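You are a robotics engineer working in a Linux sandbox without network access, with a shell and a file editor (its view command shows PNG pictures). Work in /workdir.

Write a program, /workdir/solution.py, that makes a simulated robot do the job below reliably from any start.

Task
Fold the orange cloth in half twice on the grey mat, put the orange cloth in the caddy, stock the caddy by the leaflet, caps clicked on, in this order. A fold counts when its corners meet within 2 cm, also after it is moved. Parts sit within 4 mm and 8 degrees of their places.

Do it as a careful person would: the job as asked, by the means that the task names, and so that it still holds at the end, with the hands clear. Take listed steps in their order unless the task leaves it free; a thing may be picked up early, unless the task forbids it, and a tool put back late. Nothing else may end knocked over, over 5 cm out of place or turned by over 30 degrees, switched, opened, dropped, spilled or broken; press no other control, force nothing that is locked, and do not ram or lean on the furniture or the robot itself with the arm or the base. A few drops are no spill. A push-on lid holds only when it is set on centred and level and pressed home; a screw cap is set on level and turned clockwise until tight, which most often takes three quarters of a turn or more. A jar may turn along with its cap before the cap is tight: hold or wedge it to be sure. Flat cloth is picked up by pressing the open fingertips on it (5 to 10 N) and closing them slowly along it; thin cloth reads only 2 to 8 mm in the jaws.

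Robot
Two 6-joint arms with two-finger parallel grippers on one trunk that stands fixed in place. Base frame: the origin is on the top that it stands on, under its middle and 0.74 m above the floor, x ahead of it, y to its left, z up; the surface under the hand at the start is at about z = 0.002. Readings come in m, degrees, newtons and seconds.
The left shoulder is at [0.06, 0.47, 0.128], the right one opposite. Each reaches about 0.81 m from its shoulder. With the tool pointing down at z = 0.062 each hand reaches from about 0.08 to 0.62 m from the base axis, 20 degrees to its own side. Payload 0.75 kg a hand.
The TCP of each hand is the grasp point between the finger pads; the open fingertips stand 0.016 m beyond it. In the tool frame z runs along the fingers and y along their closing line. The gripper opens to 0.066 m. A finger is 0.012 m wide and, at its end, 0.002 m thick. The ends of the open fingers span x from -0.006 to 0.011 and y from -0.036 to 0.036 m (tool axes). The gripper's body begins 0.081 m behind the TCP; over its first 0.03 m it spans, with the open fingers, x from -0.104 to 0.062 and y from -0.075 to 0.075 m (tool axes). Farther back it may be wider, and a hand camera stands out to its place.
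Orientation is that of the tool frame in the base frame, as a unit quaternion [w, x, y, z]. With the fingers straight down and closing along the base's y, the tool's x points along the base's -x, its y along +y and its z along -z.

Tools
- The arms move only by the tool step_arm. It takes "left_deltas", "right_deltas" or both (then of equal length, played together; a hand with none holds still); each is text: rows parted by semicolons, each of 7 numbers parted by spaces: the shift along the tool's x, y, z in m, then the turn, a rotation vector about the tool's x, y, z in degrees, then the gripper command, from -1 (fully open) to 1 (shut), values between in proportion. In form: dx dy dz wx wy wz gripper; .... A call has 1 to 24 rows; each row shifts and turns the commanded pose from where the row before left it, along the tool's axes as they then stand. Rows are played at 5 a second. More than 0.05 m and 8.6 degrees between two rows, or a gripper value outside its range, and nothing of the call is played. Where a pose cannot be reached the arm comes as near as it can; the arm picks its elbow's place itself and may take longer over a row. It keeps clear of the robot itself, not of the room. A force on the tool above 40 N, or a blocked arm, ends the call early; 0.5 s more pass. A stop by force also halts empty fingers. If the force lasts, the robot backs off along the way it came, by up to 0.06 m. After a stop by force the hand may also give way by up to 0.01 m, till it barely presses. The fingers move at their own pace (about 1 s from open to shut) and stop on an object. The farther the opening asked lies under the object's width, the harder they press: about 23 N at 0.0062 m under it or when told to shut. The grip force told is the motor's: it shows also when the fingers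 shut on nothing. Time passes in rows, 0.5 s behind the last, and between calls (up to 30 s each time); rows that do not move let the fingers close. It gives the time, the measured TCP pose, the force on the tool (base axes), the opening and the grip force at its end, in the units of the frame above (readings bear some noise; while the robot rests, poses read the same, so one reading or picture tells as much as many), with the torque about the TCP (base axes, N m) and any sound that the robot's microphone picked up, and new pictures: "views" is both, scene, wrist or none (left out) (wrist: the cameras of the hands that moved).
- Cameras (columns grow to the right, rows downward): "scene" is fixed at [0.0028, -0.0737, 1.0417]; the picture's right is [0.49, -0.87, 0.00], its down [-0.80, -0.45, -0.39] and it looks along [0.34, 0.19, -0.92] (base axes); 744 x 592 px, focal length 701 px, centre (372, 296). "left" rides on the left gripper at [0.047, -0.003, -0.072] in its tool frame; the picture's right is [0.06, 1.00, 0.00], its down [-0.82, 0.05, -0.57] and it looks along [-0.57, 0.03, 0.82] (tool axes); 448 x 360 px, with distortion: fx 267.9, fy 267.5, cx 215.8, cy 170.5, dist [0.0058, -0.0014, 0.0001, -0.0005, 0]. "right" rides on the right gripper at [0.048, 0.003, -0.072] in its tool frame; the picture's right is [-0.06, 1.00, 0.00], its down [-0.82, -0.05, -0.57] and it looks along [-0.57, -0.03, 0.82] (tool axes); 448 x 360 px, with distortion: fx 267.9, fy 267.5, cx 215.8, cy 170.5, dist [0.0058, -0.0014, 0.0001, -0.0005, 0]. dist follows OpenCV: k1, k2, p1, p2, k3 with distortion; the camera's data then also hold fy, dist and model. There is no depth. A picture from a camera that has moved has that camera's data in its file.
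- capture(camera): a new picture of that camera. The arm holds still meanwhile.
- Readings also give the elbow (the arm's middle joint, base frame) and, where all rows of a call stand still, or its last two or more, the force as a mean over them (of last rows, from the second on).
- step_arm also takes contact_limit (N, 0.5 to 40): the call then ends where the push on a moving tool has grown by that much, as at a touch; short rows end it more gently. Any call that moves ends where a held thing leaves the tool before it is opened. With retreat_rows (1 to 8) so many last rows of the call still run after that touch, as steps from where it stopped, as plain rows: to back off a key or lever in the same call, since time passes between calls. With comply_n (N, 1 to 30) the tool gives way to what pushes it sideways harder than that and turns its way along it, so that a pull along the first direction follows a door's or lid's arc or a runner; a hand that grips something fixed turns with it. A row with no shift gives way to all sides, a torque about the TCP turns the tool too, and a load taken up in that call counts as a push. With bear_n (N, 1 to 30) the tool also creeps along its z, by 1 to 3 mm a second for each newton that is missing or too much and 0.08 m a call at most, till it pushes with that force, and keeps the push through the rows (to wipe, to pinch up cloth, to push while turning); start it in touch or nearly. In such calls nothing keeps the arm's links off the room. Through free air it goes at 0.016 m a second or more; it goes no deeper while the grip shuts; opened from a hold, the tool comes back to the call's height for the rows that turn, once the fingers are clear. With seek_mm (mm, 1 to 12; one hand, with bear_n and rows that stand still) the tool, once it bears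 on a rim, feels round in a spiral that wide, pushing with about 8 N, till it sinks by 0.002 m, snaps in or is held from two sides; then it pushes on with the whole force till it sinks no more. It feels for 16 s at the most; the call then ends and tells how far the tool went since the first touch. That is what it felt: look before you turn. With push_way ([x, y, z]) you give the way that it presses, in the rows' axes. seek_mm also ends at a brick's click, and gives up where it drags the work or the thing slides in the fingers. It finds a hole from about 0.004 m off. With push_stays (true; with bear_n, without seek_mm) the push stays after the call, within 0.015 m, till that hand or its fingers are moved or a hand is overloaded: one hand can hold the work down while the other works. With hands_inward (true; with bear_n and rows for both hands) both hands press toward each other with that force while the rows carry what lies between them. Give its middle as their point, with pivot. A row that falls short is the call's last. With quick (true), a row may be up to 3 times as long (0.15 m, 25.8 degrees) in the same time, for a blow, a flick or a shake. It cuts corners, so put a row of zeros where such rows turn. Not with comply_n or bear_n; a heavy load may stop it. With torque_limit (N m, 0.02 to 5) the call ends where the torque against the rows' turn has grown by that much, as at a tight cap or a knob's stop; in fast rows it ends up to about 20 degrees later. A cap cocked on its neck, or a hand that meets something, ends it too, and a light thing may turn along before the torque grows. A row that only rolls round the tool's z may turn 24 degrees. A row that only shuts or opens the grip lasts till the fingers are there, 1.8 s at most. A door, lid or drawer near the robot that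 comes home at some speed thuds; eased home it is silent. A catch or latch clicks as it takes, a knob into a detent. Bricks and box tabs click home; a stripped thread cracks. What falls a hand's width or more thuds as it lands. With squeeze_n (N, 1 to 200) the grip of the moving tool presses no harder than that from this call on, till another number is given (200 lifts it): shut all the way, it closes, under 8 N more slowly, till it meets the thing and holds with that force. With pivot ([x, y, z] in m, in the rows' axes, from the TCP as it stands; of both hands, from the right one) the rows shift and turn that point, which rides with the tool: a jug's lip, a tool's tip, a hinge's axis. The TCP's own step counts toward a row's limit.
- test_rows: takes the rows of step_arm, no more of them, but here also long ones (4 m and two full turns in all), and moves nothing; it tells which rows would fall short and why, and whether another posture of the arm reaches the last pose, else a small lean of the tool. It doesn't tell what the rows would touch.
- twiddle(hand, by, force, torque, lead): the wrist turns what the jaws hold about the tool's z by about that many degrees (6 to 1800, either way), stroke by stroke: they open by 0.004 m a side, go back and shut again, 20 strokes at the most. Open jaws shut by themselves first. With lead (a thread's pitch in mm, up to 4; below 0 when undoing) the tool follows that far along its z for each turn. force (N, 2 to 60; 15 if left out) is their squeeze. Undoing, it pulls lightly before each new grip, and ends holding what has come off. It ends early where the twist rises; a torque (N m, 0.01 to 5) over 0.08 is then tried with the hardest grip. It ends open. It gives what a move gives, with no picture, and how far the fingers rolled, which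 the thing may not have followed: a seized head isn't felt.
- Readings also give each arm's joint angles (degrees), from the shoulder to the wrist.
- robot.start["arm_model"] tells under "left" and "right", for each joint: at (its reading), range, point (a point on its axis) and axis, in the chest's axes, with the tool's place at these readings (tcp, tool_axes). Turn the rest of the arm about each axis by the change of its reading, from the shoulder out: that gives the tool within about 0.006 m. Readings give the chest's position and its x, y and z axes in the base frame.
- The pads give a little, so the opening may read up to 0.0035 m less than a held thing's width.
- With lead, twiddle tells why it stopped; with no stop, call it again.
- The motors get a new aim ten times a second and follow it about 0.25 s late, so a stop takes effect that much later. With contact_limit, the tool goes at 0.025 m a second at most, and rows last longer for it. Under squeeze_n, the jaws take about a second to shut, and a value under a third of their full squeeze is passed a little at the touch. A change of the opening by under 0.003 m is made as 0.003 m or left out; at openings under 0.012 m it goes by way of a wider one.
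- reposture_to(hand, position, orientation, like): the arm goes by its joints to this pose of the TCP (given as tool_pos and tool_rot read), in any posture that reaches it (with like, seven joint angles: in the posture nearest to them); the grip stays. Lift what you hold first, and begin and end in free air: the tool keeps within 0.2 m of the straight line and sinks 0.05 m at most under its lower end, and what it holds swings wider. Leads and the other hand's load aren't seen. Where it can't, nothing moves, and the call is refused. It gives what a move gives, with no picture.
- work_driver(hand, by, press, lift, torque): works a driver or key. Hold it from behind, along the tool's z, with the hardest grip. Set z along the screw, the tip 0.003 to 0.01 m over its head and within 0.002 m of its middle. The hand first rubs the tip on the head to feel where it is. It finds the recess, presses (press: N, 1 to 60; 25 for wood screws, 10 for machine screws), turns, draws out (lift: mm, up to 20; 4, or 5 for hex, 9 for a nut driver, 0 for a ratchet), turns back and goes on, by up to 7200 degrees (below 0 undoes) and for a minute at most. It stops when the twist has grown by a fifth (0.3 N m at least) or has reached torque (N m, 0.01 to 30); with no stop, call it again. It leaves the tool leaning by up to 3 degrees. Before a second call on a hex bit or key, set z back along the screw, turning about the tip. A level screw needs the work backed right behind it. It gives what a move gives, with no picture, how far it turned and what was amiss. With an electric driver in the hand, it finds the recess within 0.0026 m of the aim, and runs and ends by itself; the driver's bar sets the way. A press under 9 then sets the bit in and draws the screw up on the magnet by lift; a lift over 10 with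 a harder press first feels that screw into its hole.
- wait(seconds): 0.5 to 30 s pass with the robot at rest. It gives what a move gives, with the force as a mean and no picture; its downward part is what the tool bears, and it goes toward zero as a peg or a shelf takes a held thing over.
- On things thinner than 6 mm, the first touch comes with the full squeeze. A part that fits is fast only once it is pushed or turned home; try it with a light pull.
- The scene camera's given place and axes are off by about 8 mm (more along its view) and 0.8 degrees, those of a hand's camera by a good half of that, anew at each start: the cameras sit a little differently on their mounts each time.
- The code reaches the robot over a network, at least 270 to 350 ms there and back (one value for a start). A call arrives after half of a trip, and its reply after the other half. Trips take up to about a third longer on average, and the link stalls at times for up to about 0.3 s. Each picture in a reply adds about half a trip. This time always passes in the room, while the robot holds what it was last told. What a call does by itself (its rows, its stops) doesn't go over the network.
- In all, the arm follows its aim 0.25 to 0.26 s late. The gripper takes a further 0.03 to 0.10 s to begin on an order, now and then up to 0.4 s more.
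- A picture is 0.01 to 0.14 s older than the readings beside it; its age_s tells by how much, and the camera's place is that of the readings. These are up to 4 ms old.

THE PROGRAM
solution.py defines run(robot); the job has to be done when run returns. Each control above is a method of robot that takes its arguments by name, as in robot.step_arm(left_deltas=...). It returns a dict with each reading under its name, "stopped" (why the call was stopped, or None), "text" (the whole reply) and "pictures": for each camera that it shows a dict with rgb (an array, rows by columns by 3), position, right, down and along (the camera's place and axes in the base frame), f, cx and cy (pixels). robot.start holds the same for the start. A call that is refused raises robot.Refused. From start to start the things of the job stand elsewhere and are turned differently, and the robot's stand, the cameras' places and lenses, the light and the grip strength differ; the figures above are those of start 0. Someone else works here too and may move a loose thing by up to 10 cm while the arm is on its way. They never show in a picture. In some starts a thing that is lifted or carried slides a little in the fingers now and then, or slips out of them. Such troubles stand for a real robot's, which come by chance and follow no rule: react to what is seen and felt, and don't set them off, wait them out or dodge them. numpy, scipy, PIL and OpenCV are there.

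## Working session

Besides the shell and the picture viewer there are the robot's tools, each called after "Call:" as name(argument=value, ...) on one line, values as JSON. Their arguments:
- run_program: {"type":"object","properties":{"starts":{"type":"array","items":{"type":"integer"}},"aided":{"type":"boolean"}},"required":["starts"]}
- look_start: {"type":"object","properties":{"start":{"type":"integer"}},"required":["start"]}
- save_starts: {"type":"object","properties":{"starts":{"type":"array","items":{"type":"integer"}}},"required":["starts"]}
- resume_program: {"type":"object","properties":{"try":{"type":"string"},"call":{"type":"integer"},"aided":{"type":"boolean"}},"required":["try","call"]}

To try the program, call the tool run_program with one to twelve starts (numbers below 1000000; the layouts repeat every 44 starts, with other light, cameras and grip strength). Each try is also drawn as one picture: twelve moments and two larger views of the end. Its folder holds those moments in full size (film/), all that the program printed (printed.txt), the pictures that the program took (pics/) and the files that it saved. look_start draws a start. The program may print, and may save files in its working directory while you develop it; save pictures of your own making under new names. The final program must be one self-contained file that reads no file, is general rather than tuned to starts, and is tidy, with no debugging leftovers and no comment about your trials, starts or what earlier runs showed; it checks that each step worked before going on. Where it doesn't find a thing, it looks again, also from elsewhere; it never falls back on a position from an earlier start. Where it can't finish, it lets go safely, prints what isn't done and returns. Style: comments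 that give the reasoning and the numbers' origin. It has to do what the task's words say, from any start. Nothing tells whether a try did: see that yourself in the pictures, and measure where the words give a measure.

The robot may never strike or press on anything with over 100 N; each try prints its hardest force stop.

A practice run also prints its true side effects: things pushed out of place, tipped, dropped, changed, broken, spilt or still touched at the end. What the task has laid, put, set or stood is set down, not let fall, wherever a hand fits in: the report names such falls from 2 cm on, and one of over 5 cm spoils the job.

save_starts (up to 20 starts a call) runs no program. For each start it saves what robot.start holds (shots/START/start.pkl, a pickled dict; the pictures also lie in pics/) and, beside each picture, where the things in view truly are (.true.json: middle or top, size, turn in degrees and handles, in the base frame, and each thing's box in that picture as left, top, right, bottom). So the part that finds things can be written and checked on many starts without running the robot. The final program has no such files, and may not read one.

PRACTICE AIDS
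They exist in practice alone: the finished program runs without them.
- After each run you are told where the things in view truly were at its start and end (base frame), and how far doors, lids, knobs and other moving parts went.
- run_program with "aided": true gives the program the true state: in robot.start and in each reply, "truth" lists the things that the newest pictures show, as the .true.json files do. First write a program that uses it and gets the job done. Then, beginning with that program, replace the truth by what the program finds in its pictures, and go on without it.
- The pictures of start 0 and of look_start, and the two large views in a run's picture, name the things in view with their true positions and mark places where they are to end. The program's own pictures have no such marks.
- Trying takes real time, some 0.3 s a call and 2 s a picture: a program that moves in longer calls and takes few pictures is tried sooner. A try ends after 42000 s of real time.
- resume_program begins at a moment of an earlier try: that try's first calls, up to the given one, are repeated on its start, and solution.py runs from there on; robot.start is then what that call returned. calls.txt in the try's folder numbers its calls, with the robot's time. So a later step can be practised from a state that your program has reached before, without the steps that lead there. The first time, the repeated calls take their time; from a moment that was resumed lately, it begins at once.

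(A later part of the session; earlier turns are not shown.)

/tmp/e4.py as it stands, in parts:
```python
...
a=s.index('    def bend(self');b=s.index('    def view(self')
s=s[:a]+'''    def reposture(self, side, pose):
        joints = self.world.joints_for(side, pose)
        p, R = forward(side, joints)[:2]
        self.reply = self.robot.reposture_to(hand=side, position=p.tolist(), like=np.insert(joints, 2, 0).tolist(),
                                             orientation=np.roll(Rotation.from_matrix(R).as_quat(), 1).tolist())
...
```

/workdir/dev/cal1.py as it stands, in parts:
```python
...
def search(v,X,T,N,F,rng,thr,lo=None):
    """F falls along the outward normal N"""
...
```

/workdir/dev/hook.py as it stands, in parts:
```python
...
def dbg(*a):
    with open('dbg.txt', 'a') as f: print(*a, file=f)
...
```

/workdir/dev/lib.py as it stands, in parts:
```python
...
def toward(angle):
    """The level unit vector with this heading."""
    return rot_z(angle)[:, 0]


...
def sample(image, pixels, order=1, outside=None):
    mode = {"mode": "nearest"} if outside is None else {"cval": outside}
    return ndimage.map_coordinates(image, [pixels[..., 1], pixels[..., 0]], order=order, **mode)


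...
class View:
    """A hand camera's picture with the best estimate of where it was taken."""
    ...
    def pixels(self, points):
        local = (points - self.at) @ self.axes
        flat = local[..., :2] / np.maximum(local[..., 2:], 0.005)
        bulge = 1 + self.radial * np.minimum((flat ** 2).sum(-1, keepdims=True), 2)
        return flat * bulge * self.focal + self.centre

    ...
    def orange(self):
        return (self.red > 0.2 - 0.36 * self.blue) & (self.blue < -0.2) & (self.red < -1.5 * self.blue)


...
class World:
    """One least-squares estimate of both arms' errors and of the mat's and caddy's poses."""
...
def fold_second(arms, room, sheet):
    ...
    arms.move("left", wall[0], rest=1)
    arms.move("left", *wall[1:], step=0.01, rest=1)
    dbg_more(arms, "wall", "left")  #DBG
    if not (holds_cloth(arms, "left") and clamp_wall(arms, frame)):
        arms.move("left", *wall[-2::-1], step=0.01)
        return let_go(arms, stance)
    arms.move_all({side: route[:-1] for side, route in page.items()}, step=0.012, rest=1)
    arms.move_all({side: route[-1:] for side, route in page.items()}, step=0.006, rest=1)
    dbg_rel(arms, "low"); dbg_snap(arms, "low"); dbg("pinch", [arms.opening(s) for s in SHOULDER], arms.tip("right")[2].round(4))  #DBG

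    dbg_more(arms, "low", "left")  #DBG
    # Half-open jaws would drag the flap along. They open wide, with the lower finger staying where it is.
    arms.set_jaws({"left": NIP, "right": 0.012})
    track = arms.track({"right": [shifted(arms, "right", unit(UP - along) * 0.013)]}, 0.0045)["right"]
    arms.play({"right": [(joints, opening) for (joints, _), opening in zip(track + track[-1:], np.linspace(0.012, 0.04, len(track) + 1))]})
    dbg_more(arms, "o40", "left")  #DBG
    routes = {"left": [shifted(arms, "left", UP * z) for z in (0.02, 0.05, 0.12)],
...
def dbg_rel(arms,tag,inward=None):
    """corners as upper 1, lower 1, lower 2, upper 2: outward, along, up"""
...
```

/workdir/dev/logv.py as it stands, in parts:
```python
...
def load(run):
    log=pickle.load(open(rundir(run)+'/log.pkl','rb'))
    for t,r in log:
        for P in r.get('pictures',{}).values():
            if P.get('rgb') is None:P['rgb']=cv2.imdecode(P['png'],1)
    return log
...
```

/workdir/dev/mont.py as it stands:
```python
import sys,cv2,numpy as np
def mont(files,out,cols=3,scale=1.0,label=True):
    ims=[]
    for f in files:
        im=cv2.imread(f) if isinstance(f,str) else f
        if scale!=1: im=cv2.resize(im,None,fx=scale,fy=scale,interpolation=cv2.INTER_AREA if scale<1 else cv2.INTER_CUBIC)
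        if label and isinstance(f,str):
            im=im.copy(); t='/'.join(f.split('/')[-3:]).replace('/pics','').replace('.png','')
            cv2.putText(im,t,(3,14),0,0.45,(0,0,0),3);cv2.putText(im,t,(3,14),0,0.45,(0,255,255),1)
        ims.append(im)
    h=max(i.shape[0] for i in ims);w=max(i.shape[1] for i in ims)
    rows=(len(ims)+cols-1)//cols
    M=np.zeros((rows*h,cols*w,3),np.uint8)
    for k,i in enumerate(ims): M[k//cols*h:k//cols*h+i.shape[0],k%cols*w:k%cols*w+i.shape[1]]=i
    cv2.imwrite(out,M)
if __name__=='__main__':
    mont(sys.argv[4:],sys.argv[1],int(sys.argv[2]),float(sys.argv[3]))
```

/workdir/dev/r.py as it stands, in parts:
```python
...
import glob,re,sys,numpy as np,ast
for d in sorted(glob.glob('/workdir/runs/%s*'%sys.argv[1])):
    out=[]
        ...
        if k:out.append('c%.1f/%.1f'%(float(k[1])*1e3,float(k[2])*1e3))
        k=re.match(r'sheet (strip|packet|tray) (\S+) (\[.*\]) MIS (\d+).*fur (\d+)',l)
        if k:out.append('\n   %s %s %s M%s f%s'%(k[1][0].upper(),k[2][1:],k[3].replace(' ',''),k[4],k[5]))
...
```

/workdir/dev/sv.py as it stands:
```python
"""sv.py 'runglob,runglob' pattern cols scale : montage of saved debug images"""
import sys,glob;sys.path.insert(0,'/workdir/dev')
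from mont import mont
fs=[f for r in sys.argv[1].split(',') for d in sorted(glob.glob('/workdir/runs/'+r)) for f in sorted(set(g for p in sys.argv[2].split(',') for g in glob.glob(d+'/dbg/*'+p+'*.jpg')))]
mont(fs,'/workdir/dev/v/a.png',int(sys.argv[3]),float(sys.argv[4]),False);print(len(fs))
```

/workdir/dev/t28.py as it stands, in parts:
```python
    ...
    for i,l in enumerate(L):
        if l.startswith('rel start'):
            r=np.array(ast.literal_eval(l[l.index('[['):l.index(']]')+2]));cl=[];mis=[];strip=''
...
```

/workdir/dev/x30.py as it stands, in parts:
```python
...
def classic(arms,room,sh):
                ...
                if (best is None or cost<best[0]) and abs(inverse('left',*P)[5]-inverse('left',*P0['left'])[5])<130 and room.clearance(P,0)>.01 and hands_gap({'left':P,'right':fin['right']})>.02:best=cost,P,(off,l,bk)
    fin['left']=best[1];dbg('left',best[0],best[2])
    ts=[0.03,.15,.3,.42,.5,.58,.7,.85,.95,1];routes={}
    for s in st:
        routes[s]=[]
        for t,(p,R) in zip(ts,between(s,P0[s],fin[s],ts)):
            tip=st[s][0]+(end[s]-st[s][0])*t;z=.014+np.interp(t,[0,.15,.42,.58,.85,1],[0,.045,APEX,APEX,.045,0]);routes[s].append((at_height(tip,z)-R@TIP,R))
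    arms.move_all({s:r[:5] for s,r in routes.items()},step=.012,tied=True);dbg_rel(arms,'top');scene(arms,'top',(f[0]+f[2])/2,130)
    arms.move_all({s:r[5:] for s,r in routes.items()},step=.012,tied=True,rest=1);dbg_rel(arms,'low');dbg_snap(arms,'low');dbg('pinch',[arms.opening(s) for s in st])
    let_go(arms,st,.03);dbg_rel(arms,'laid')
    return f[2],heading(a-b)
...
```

```bash
cd /workdir; awk '/^## lid/{f=1} f' runs/170_start28/dbg.txt | sed -n '8,26p' | cut -c1-230; grep -h -o "\['[^]]*\(snap\|click\|heard\|sound\)[^]]*\]" runs/1[4-7]*/dbg.txt | cut -c1-120 | sort | uniq -c | sort -rn | head; grep -n "snap\|click" runs/170_start28/dbg.txt | cut -c1-170
```

```text
149  333 l n2 [0.1151 0.2677 0.0047] e [ 0.3 -0.5  1.2 -0.  -0.  -0. ] F [0.8, 0.1, 2.6] op 0.0536 0.1  
150  334 l n1 [0.1143 0.268  0.0036] e [-0.7  0.3 -1.1 -0.1  0.1 -0. ] F [0.7, -1.7, 7.6] op 0.035 24.1 {'squeeze_n': 200} 
grip lid 0.035 24.1 [ 2.4  0.  19.6]
true [-0.4  0.5  0. ] 0 
151  339 l n17 [0.3199 0.1335 0.173 ] e [-1.2  4.  -1.   0.3  0.   0.4] F [-4.8, 5.1, -2.8] op 0.035 23.8  
caddy [-0.1  0.6 -0.1] [[28, 28], [0, 0]]
152  341 l n6 [0.3223 0.1265 0.0732] e [ 1.3 -3.6  1.9 -0.1  0.  -0.4] F [-0.3, 0.2, 3.1] op 0.035 24.5  
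caddy [-0.2  0.   0. ] [[6, 6], [0, 0]]
153  342 l n2 [0.3199 0.1299 0.0623] e [-1.1 -0.2 -0.1  0.  -0.  -0.2] F [0.1, 0.2, 2.7] op 0.035 24.0  
154  344 l n2 [0.3223 0.1298 0.0565] e [ 1.3 -0.2  0.2 -0.2  0.   0.2] F [0.2, -1.1, 1.5] op 0.035 24.1  
155  345 l n2 [0.3201 0.1301 0.0539] e [-0.9 -0.1 -0.6 -0.1  0.   0.2] F [0.0, -1.1, 2.2] op 0.035 23.7  
156  347 l n3 [0.3205 0.13   0.0504] e [-0.5 -0.2  1.1 -0.  -0.  -0.2] F [0.1, 0.1, 3.5] op 0.035 24.2  
at  [-0.1 -0.5  5.1] 3.5  2
157  348 l n3 [0.3208 0.1298 0.0462] e [-0.2 -0.4  0.9 -0.  -0.  -0.2] F [0.0, -0.6, 2.5] op 0.035 23.9  
at  [-0.4 -0.2  0.9] 2.5  2
158  350 l n3 [0.3205 0.1307 0.0447] e [ 1.5 -2.2  5.8 -0.7 -0.8 -0.3] F [3.1, -3.2, 13.0] op 0.035 23.5  
at 8 [ 0.6 -0.5 -0.6] 13.0  2
159  351 l n3 [0.3207 0.1308 0.0442] e [ 3.  -3.9 11.2 -1.4 -1.2 -0.4] F [0.8, -1.2, 17.1] op 0.035 24.3  
at 13 [ 0.6 -0.3 -1.1] 17.1  2
     54 ['heard: thud']
     41 ['heard: snap']
      2 ['heard: thud, thud']
      1 ['heard: thud', 'stopped in row 13 (left hand): the held thing left the tool; the commanded pose is now the measured one
101: 61  166 l n3 [0.3202 0.2709 0.0777] e [ 4.9 -5.7 12.5 -1.6 -1.7  0.2] F [2.0, -1.7, 19.4] op 0.023 23.8  ['heard: snap']
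210:125  287 l n3 [0.3218 0.1747 0.065 ] e [ 6.6 -4.6 11.  -1.7 -1.5  0.3] F [3.4, -3.0, 16.9] op 0.0245 24.2  ['heard: snap']
```

```bash
cd /workdir; python - <<'E'
import glob,re
out={}
for f in sorted(glob.glob('runs/*/dbg.txt')):
    n=int(f.split('/')[1].split('_')[0])
    if n<20:continue
    cur=None;seq=[];sn=None
    for l in open(f):
        if l.startswith('## ') and l[3:].strip() in('lid','blue cap','black cap','bottle','pot','tube','blower'):cur=l[3:].strip();seq=[];sn=None
        m=re.match(r'at (\d*) \[(.*)\] (\S+) .* ?(\d+)$',l.strip())
        if m and cur in('lid','blue cap','black cap'):
            z=float(m[2].split()[2]);seq.append((m[1],z,float(m[3])))
            if sn is not None and int(m[4])>sn:out.setdefault(cur,[]).append((int(m[1] or 0),'%s(%.0f:%.1f>%.0f:%.1f)'%(f.split('start')[1].split('/')[0],seq[-2][2],seq[-2][1],seq[-1][2],z)))
            sn=int(m[4])
import collections
for k,v in out.items():
    print(k,sorted(collections.Counter(a for a,_ in v).items()));print('  ',' '.join('%d@%s'%x for x in sorted(v)[-14:]))
E
python - <<'E'
import pickle
L=pickle.load(open('/workdir/runs/170_start28/log.pkl','rb'))
last=None
for i,(t,r) in enumerate(L[150:420],150):
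    T={x['name']:x for x in r.get('truth',[])}
    if r.get('pictures') and 'green pot lid' in T and 'green putty pot' in T:
        s=str([(T[n]['centre'],T[n]['foot_top_z'],T[n]['tilt']) for n in('green pot lid','green putty pot')])
        if s!=last:print(i,s)
        last=s
print(T.get('green pot lid'))
E
grep -n "PARTS = " -A22 src/e_find.py | cut -c1-170
```

```text
blue cap [(8, 1), (13, 11), (18, 20), (23, 5)]
   18@47(17:0.8>21:-0.3) 18@49(15:0.2>18:-0.9) 18@52(17:1.5>20:-0.4) 18@59(13:-0.3>16:-1.3) 18@6(13:0.4>20:-0.8) 18@6(15:-0.5>22:-1.9) 18@67(16:0.4>20:-0.4) 18@8(14:0.2>23:-1.2) 18@94(17:0.6>23:-0.2) 23@1(19:-0.1>23:-1.3) 23@101(19:-1.1>24:-2.5) 23@11(18:2.7>22:-1.7) 23@28(17:-4.1>19:-6.0) 23@64(14:0.4>19:-6.4)
black cap [(13, 14), (18, 15), (23, 6)]
   18@47(16:0.1>20:-0.9) 18@49(15:-1.1>19:-2.2) 18@5(16:-0.5>18:-1.8) 18@52(17:0.5>18:-0.5) 18@59(16:-0.1>20:-1.0) 18@64(15:-0.9>22:-1.8) 18@67(19:0.1>18:-3.4) 18@8(16:1.3>19:0.3) 23@102(18:-4.5>17:-12.9) 23@105(20:-2.1>23:-3.5) 23@28(18:-4.2>17:-11.8) 23@46(11:0.5>23:-2.9) 23@6(12:0.5>22:-3.5) 23@6(14:-3.5>26:-5.5)
lid [(8, 1), (13, 16), (18, 13), (23, 9)]
   18@59(16:0.4>20:-1.0) 18@6(18:-1.1>20:-2.1) 18@8(11:-0.4>21:-2.3) 18@88(16:-1.7>22:-2.7) 18@99(15:-0.4>21:-1.6) 23@104(20:-1.6>28:-2.6) 23@105(10:-3.2>20:-7.7) 23@12(13:-1.5>22:-3.3) 23@2(13:0.1>28:-2.9) 23@3(14:-0.8>27:-1.7) 23@6(20:-1.5>22:-3.0) 23@64(18:-0.8>22:-2.2) 23@67(20:-1.6>21:-2.4) 23@96(20:0.4>23:-0.7)
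150 [([0.114, 0.269, 0.008], [0.0, 0.015], 0), ([0.319, 0.131, 0.026], [0.004, 0.048], 0)]
151 [([0.32, 0.133, 0.177], [0.169, 0.184], 0), ([0.319, 0.131, 0.026], [0.004, 0.048], 0)]
152 [([0.322, 0.126, 0.077], [0.069, 0.085], 0), ([0.319, 0.131, 0.026], [0.004, 0.048], 0)]
238 [([0.32, 0.128, 0.2], [0.192, 0.207], 0), ([0.32, 0.128, 0.177], [0.155, 0.199], 0)]
239 [([0.319, 0.125, 0.098], [0.09, 0.106], 1), ([0.319, 0.124, 0.075], [0.053, 0.097], 1)]
329 [([0.118, 0.264, 0.045], [0.037, 0.052], 0), ([0.118, 0.263, 0.022], [0.0, 0.044], 0)]
345 [([0.118, 0.264, 0.045], [0.037, 0.053], 0), ([0.118, 0.263, 0.022], [0.0, 0.044], 0)]
346 [([0.317, 0.137, 0.212], [0.205, 0.22], 0), ([0.317, 0.137, 0.189], [0.167, 0.211], 0)]
347 [([0.316, 0.133, 0.115], [0.108, 0.123], 0), ([0.316, 0.133, 0.092], [0.07, 0.114], 0)]
{'name': 'green pot lid', 'centre': [0.319, 0.129, 0.067], 'size': [0.036, 0.036, 0.015], 'yaw': 128.0, 'tilt': 11, 'foot_top_z': [0.055, 0.079]}
158:PARTS = {
159-    "blower": Part([(0, 20.5), (26, 21), (40, 23.2), (50, 23.3), (60, 20.8), (70, 16.5), (81, 6)],
160-                   [(23.5, 74), (10, 118)], (31, 10), is_red, lambda v: -v.tealness, [(55, 22, 15, is_red)]),
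161-    "tube": Part([(0, 12.5), (67, 12.5), (77, 9.5)], [(12.5, 79)], (39, 200),
162-                 is_yellow, lambda v: v.tealness + v.warmth, [(55, 11, 30, is_yellow)], tuft=is_white),
163-    "pot": Part([(0, 17), (36, 17), (44, 14.5)], [(17, 44)], (24, 200),
164-                is_green, lambda v: v.tealness, [(44, 7, 89, is_lime)]),
165-    "blue cap": Part([(0, 12), (29, 11.7)], [(12, 29)], (7, 200), is_blue, lambda v: -v.warmth, [(29, 6, 89, is_blue)]),
166-    "bottle": Part([(0, 15.8), (66, 15.8), (74, 11.5), (85, 9)], [(16, 74), (10, 96)], (40, 200),
167-                   lambda v: is_white(v) | is_bluish(v), lambda v: -v.warmth,
168-                   [(51, 15.8, 0, is_blue), (72, 12.5, 30, is_white)]),
169-    "lid": Part([(0, 18), (15, 17.7)], [(18, 15)], (3.5, 200), is_green, lambda v: v.tealness, [(15, 11, 89, is_green)]),
170-    "black cap": Part([(0, 13), (17, 12.7)], [(13, 17)], (4, 200), is_dark, lambda v: -v.light, [(17, 7, 89, is_black)])}
171-STANDING = np.r_[15, 15, 0.3, 0.01, 0.01, 0.01]
172-LYING = np.r_[2, 15, 15, 15, 2, 0.01]
173-LIKE_ENOUGH = 0.25
174-
175-
176-def upright(foot):
177-    return np.asarray(foot, float), np.eye(3)
178-
179-
180-def lying(part, middle, way):
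```

```bash
cd /workdir; python - <<'E'
import sys,glob;sys.path.insert(0,'/workdir/dev')
from mont import mont
fs=[]
for s in (72,94,105,31,58):
    g=lambda p:sorted(glob.glob('runs/170_start%d/dbg/*%s.jpg'%(s,p)))
    fs+=[g('S_strip')[-1],g('T_far1')[0],g('T_mastride')[0],(g('T_mnipped') or g('T_mastride')[1:])[0],(g('T_mwall') or g('T_mastride')[2:])[0],g('S_packet')[-1]]
mont(fs,'dev/v/a.png',6,.5,False)
E
```

```text
(no output)
```

View /workdir/dev/v/a.png

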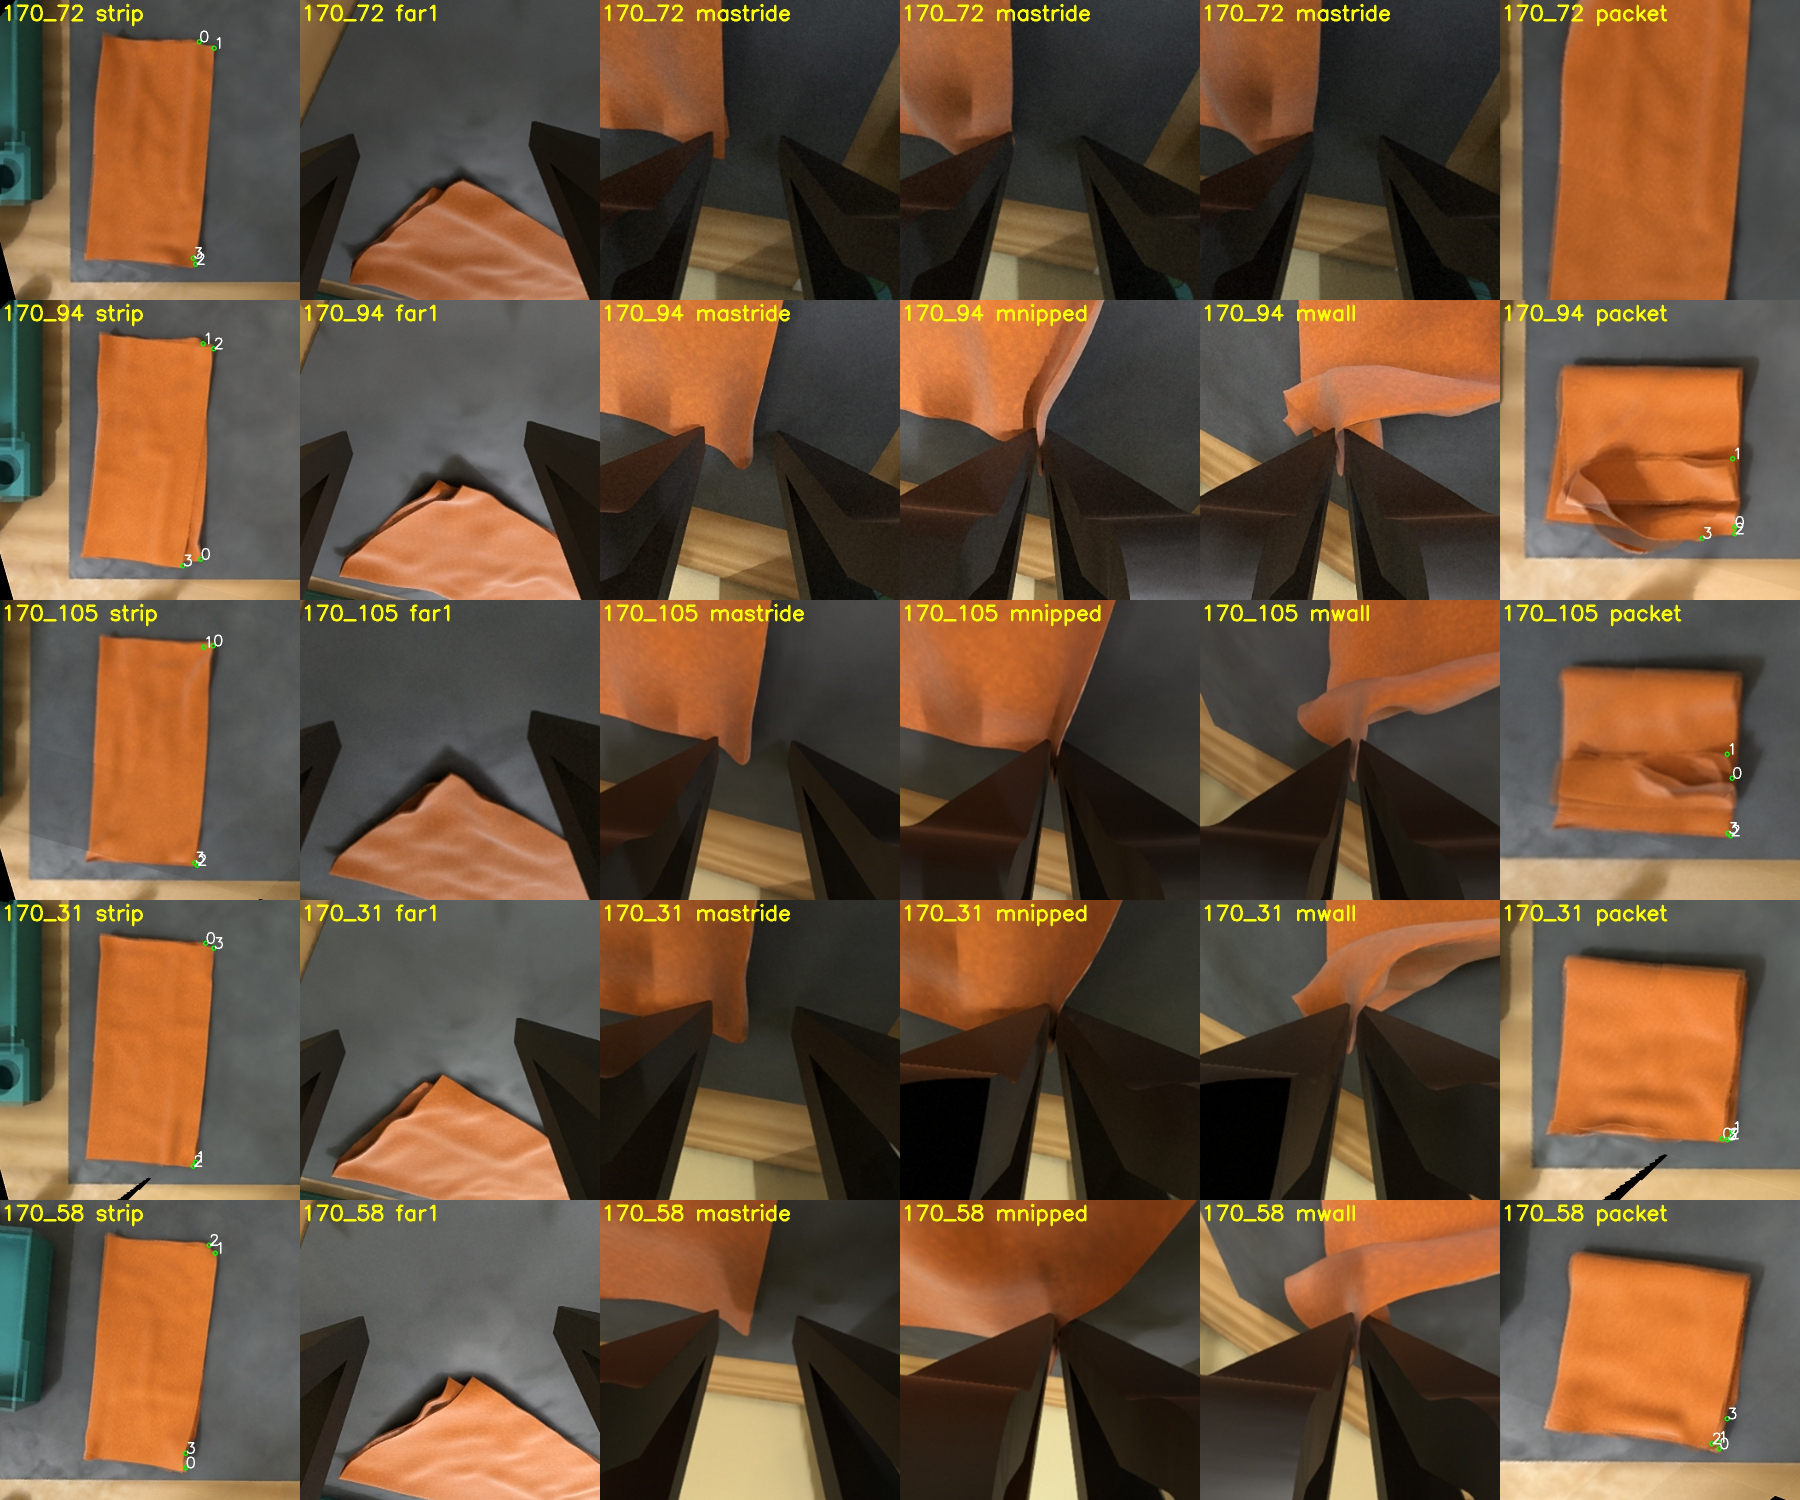

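```bash
cd /workdir; for s in 105 94 31 58 27 64 108 70; do echo $s $(grep -h "^theta" runs/170_start$s/dbg.txt | tail -1 | cut -c7-) $(grep -h "^rel low" runs/170_start$s/dbg.txt | cut -d']' -f1,2| sed 's/, /,/g') $(grep -A1 -h "^rel low" runs/170_start$s/dbg.txt | tail -1 | cut -c7-); done; python dev/sv.py '170*105,170*94,170*31,170*58' T_down,T_low 5 .55; ls runs/*/log.pkl | wc -l
```

```text
105 [-2, 20, -15] 13/-33 6/-34 -1/-33 -5/-33 -6/-33 -6/-33 R 39/-2 rel low [[6,-115,28],[6,-111,27 [0.0022, 0.0026] 0.017
94 [-3, 20, -15] 12/-33 5/-34 -2/-33 -6/-33 -6/-25 -6/-25 R 36/1 rel low [[16,-124,34],[0,-121,29 [0.0025, 0.0025] 0.0203
31 [-4, 25, -10] 12/-33 5/-34 -2/-33 -6/-33 -7/-33 -7/-33 R 39/-2 rel low [[1,-122,29],[2,-118,27 [0.0022, 0.0025] 0.0174
58 [-5, 40, -5] 21/-33 14/-34 6/-34 2/-34 1/-34 2/-26 R 39/-3 rel low [[5,-124,21],[-1,-124,23 [0.002, 0.0024] 0.016
27 [-3, 25, -10] 12/-33 5/-34 -2/-33 -6/-33 -7/-33 -14/-24 R 39/-1 rel low [[-1,-124,18],[3,-126,23 [0.0023, 0.0023] 0.0158
64 [-4, 35, -10] 17/-33 10/-34 2/-34 -1/-33 -1/-25 -1/-17 R 39/-2 rel low [[-5,-120,27],[-1,-123,34 [0.0022, 0.0024] 0.0182
108 [-5, 30, -10] 12/-34 5/-34 -2/-33 -6/-33 -7/-25 -6/-17 R 39/-3 rel low [[-4,-124,24],[-3,-127,30 [0.0022, 0.0024] 0.0162
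70 [-3, 20, -15] 13/-33 6/-34 -1/-33 -5/-33 -6/-33 -6/-25 R 39/-2 rel low [[-13,-127,22],[3,-134,28 [0.0024, 0.0024] 0.0203
9
300
```

View /workdir/dev/v/a.png

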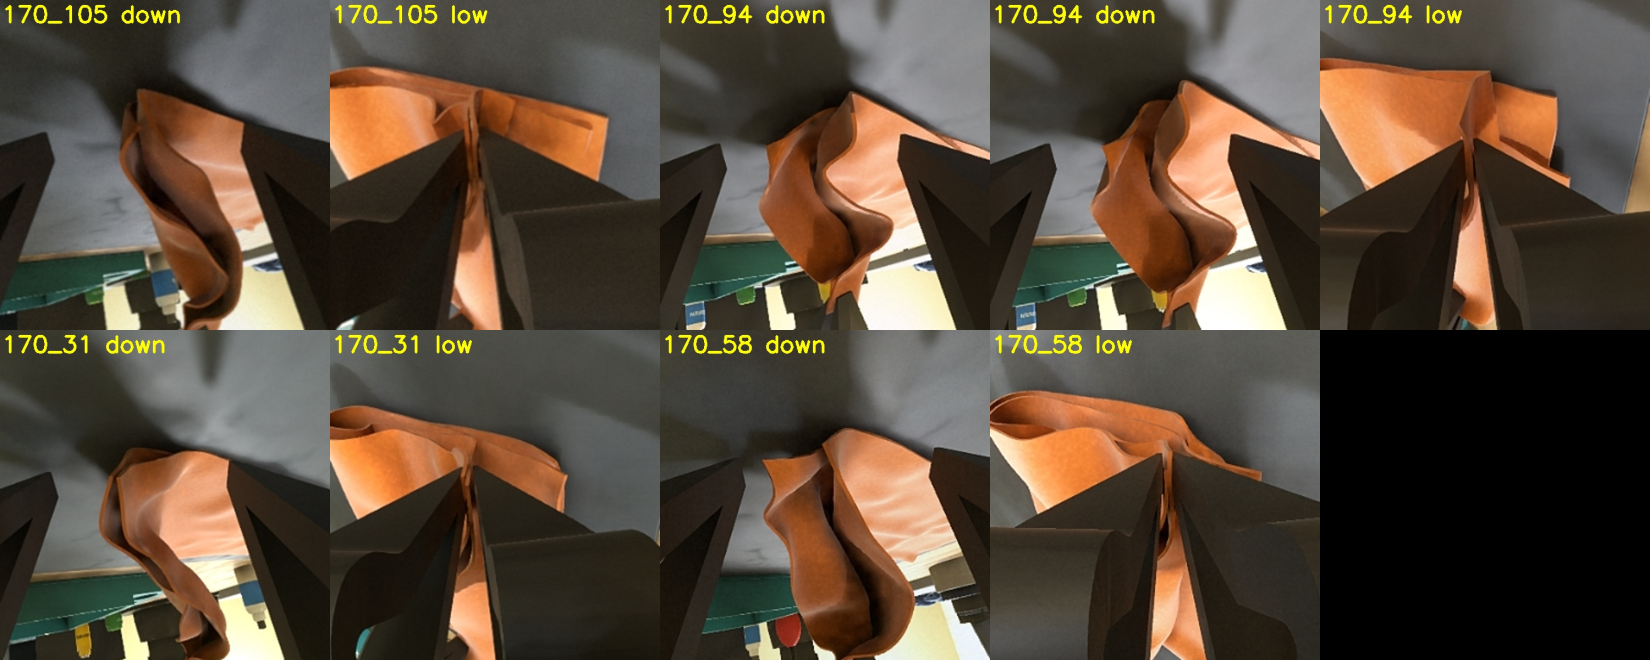

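```bash
cd /workdir; python - <<'E'
import glob,re
seen=set()
for f in sorted(glob.glob('runs/*/solution.py')):
    n=int(f.split('/')[1].split('_')[0])
    if not 88<=n<=140:continue
    s=open(f).read();i=s.rfind('dbg_rel(arms, "low")');j=s.rfind("dbg_rel(arms,'low')");i=max(i,j)
    if i<0:continue
    t=s[i:i+1500].split('laid')[0];k=tuple(re.findall(r'(?:set_jaws|let_go)\(([^)]*)\)',t))
    if k not in seen:seen.add(k);print(n,str(k).replace('"','')[:150])
E
cat > dev/t34.py <<'E'
"""crease's place between the left fingers in the come-down view"""
import sys,glob,pickle,re,ast;sys.path.insert(0,'dev')
import lib;from lib import *
lib.dbg=lambda *a:None
def load(d):
    L=pickle.load(open(d+'/log.pkl','rb'));w=World();vars(w).update(pickle.load(open(sorted(glob.glob(d+'/state_strip*'))[0],'rb'))[1]);return L,w
def view(L,w,i,side):
    r=dict(L[i][1]);r['pictures']={side:{**r['pictures'][side],'rgb':cv2.imdecode(r['pictures'][side]['png'],1)}}
    w.state=next(x['_state'] for _,x in L[i::-1] if '_state' in x);return View(r,side,w)
if __name__=='__main__':
  for d in sorted(sum((glob.glob('runs/%s*'%a) for a in sys.argv[1:]),[])):
    if not glob.glob(d+'/state_strip*') or not glob.glob(d+'/log.pkl'):continue
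    L,w=load(d);T=open(d+'/dbg.txt').read().split('\n')
    for k,l in enumerate(T):
        if not l.startswith('rel start') or not T[k+1].startswith('theta'):continue
        try:x,y,yaw,lean,bank=ast.literal_eval(T[k+2][5:])[0]['l']
        except Exception:continue
        j=next(j for j in range(k,len(T)) if T[j].startswith('still'));v=view(L,w,int(T[j-1].split()[0]),'left')
        tip=np.array([x,y,6])/1e3;o=np.arange(-.03,.03,.0005);e=[]
        for b in (-.006,0,.006,.012,.024):
            c=sample(v.orange(),v.pixels(tip-toward(-4)*b+o[:,None]*toward(86)),0,False)>0;e.append(o[c].max()*1e3 if c.any() else np.nan)
        R={}
        for m in T[k:]:
            if m.startswith('rel'):R.setdefault(m.split()[1],np.array(ast.literal_eval(m[m.index('[['):m.index(']]')+2])))
            if m.startswith('sheet'):break
        f=lambda t:(R[t][0]-R[t][1])[0] if t in R else None
        print(d[5:].replace('start',''),lean,bank,np.round(e).tolist(),f('start'),f('shut'),f('laid'),re.search('MIS (\d+)',m) and re.search('MIS (\d+)',m)[1])
E
python dev/t34.py 145 147 157 169 170 2>&1 | grep -v Warn | sed 's/\.0//g; s/, /,/g'| paste - -
```

```text
88 ({'left':.026,'right':.012},rows=2,)
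89 ('{left: 0.026, right: 0.012}, rows=2',)
100 ({'left':.026,'right':.012},rows=1,)
112 ('{left: NIP, right: 0.012}',)
  print(d[5:].replace('start',''),lean,bank,np.round(e).tolist(),f('start'),f('shut'),f('laid'),re.search('MIS (\d+)',m) and re.search('MIS (\d+)',m)[1])	  print(d[5:].replace('start',''),lean,bank,np.round(e).tolist(),f('start'),f('shut'),f('laid'),re.search('MIS (\d+)',m) and re.search('MIS (\d+)',m)[1])
147_100 15 -15 [-3,-2,-2,-3,-3] 12 10 4 15	147_101 20 -15 [-3,-3,-4,-5,nan] 4 4 -3 13
147_102 40 -5 [-1,-1,nan,nan,nan] 3 1 -1 10	147_105 10 -15 [-1,-1,-0,-0,0] 6 -1 -1 16
147_143 25 -10 [-3,-3,-4,-4,nan] 6 7 1 13	157_108 30 0 [-4,-4,-4,-4,nan] 7 -1 -7 17
157_58 45 0 [2,2,-27,nan,nan] 0 -4 -11 17	157_67 25 -10 [-3,-2,-2,-2,nan] 5 1 -5 14
169_105 20 -15 [3,2,2,1,-0] 2 None None 278	169_58 35 -10 [4,4,nan,nan,nan] -4 -9 -22 36
169_64 30 -15 [5,5,4,5,nan] -5 -12 -23 23	169_70 20 -15 [0,1,1,1,nan] -2 None None 278
169_70 25 -15 [2,1,1,1,nan] -2 None None 278	169_70 25 -15 [-3,-4,-3,-2,nan] -2 None None 278
169_72 20 -15 [3,3,4,3,3] -3 -9 -25 34	169_73 20 -15 [-1,-1,-1,-0,nan] 1 2 0 15
169_94 20 -15 [-2,-2,-1,-0,0] 0 3 -1 9	170_105 20 -15 [-3,-3,-4,-4,-3] 12 6 5 69
170_108 30 -10 [-5,-5,-4,nan,nan] 9 0 -1 16	170_27 25 -10 [-5,-6,-6,-5,nan] 14 -3 -2 22
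170_31 25 -10 [-1,-2,nan,nan,nan] 11 2 6 10	170_58 40 -5 [-3,-2,nan,nan,nan] 9 5 6 26
170_64 35 -10 [2,2,2,nan,nan] 6 -6 -7 23	170_70 20 -15 [3,3,3,4,nan] 6 -15 -16 43
170_72 20 -10 [-7,-8,-9,-10,-10] 20 None None 282	170_72 25 -10 [-9,-9,-10,-10,nan] 20 None None 282
170_72 25 -10 [-14,-13,-13,-12,-11] 20 None None 282	170_94 20 -15 [5,4,4,5,nan] 14 14 -1 68
```

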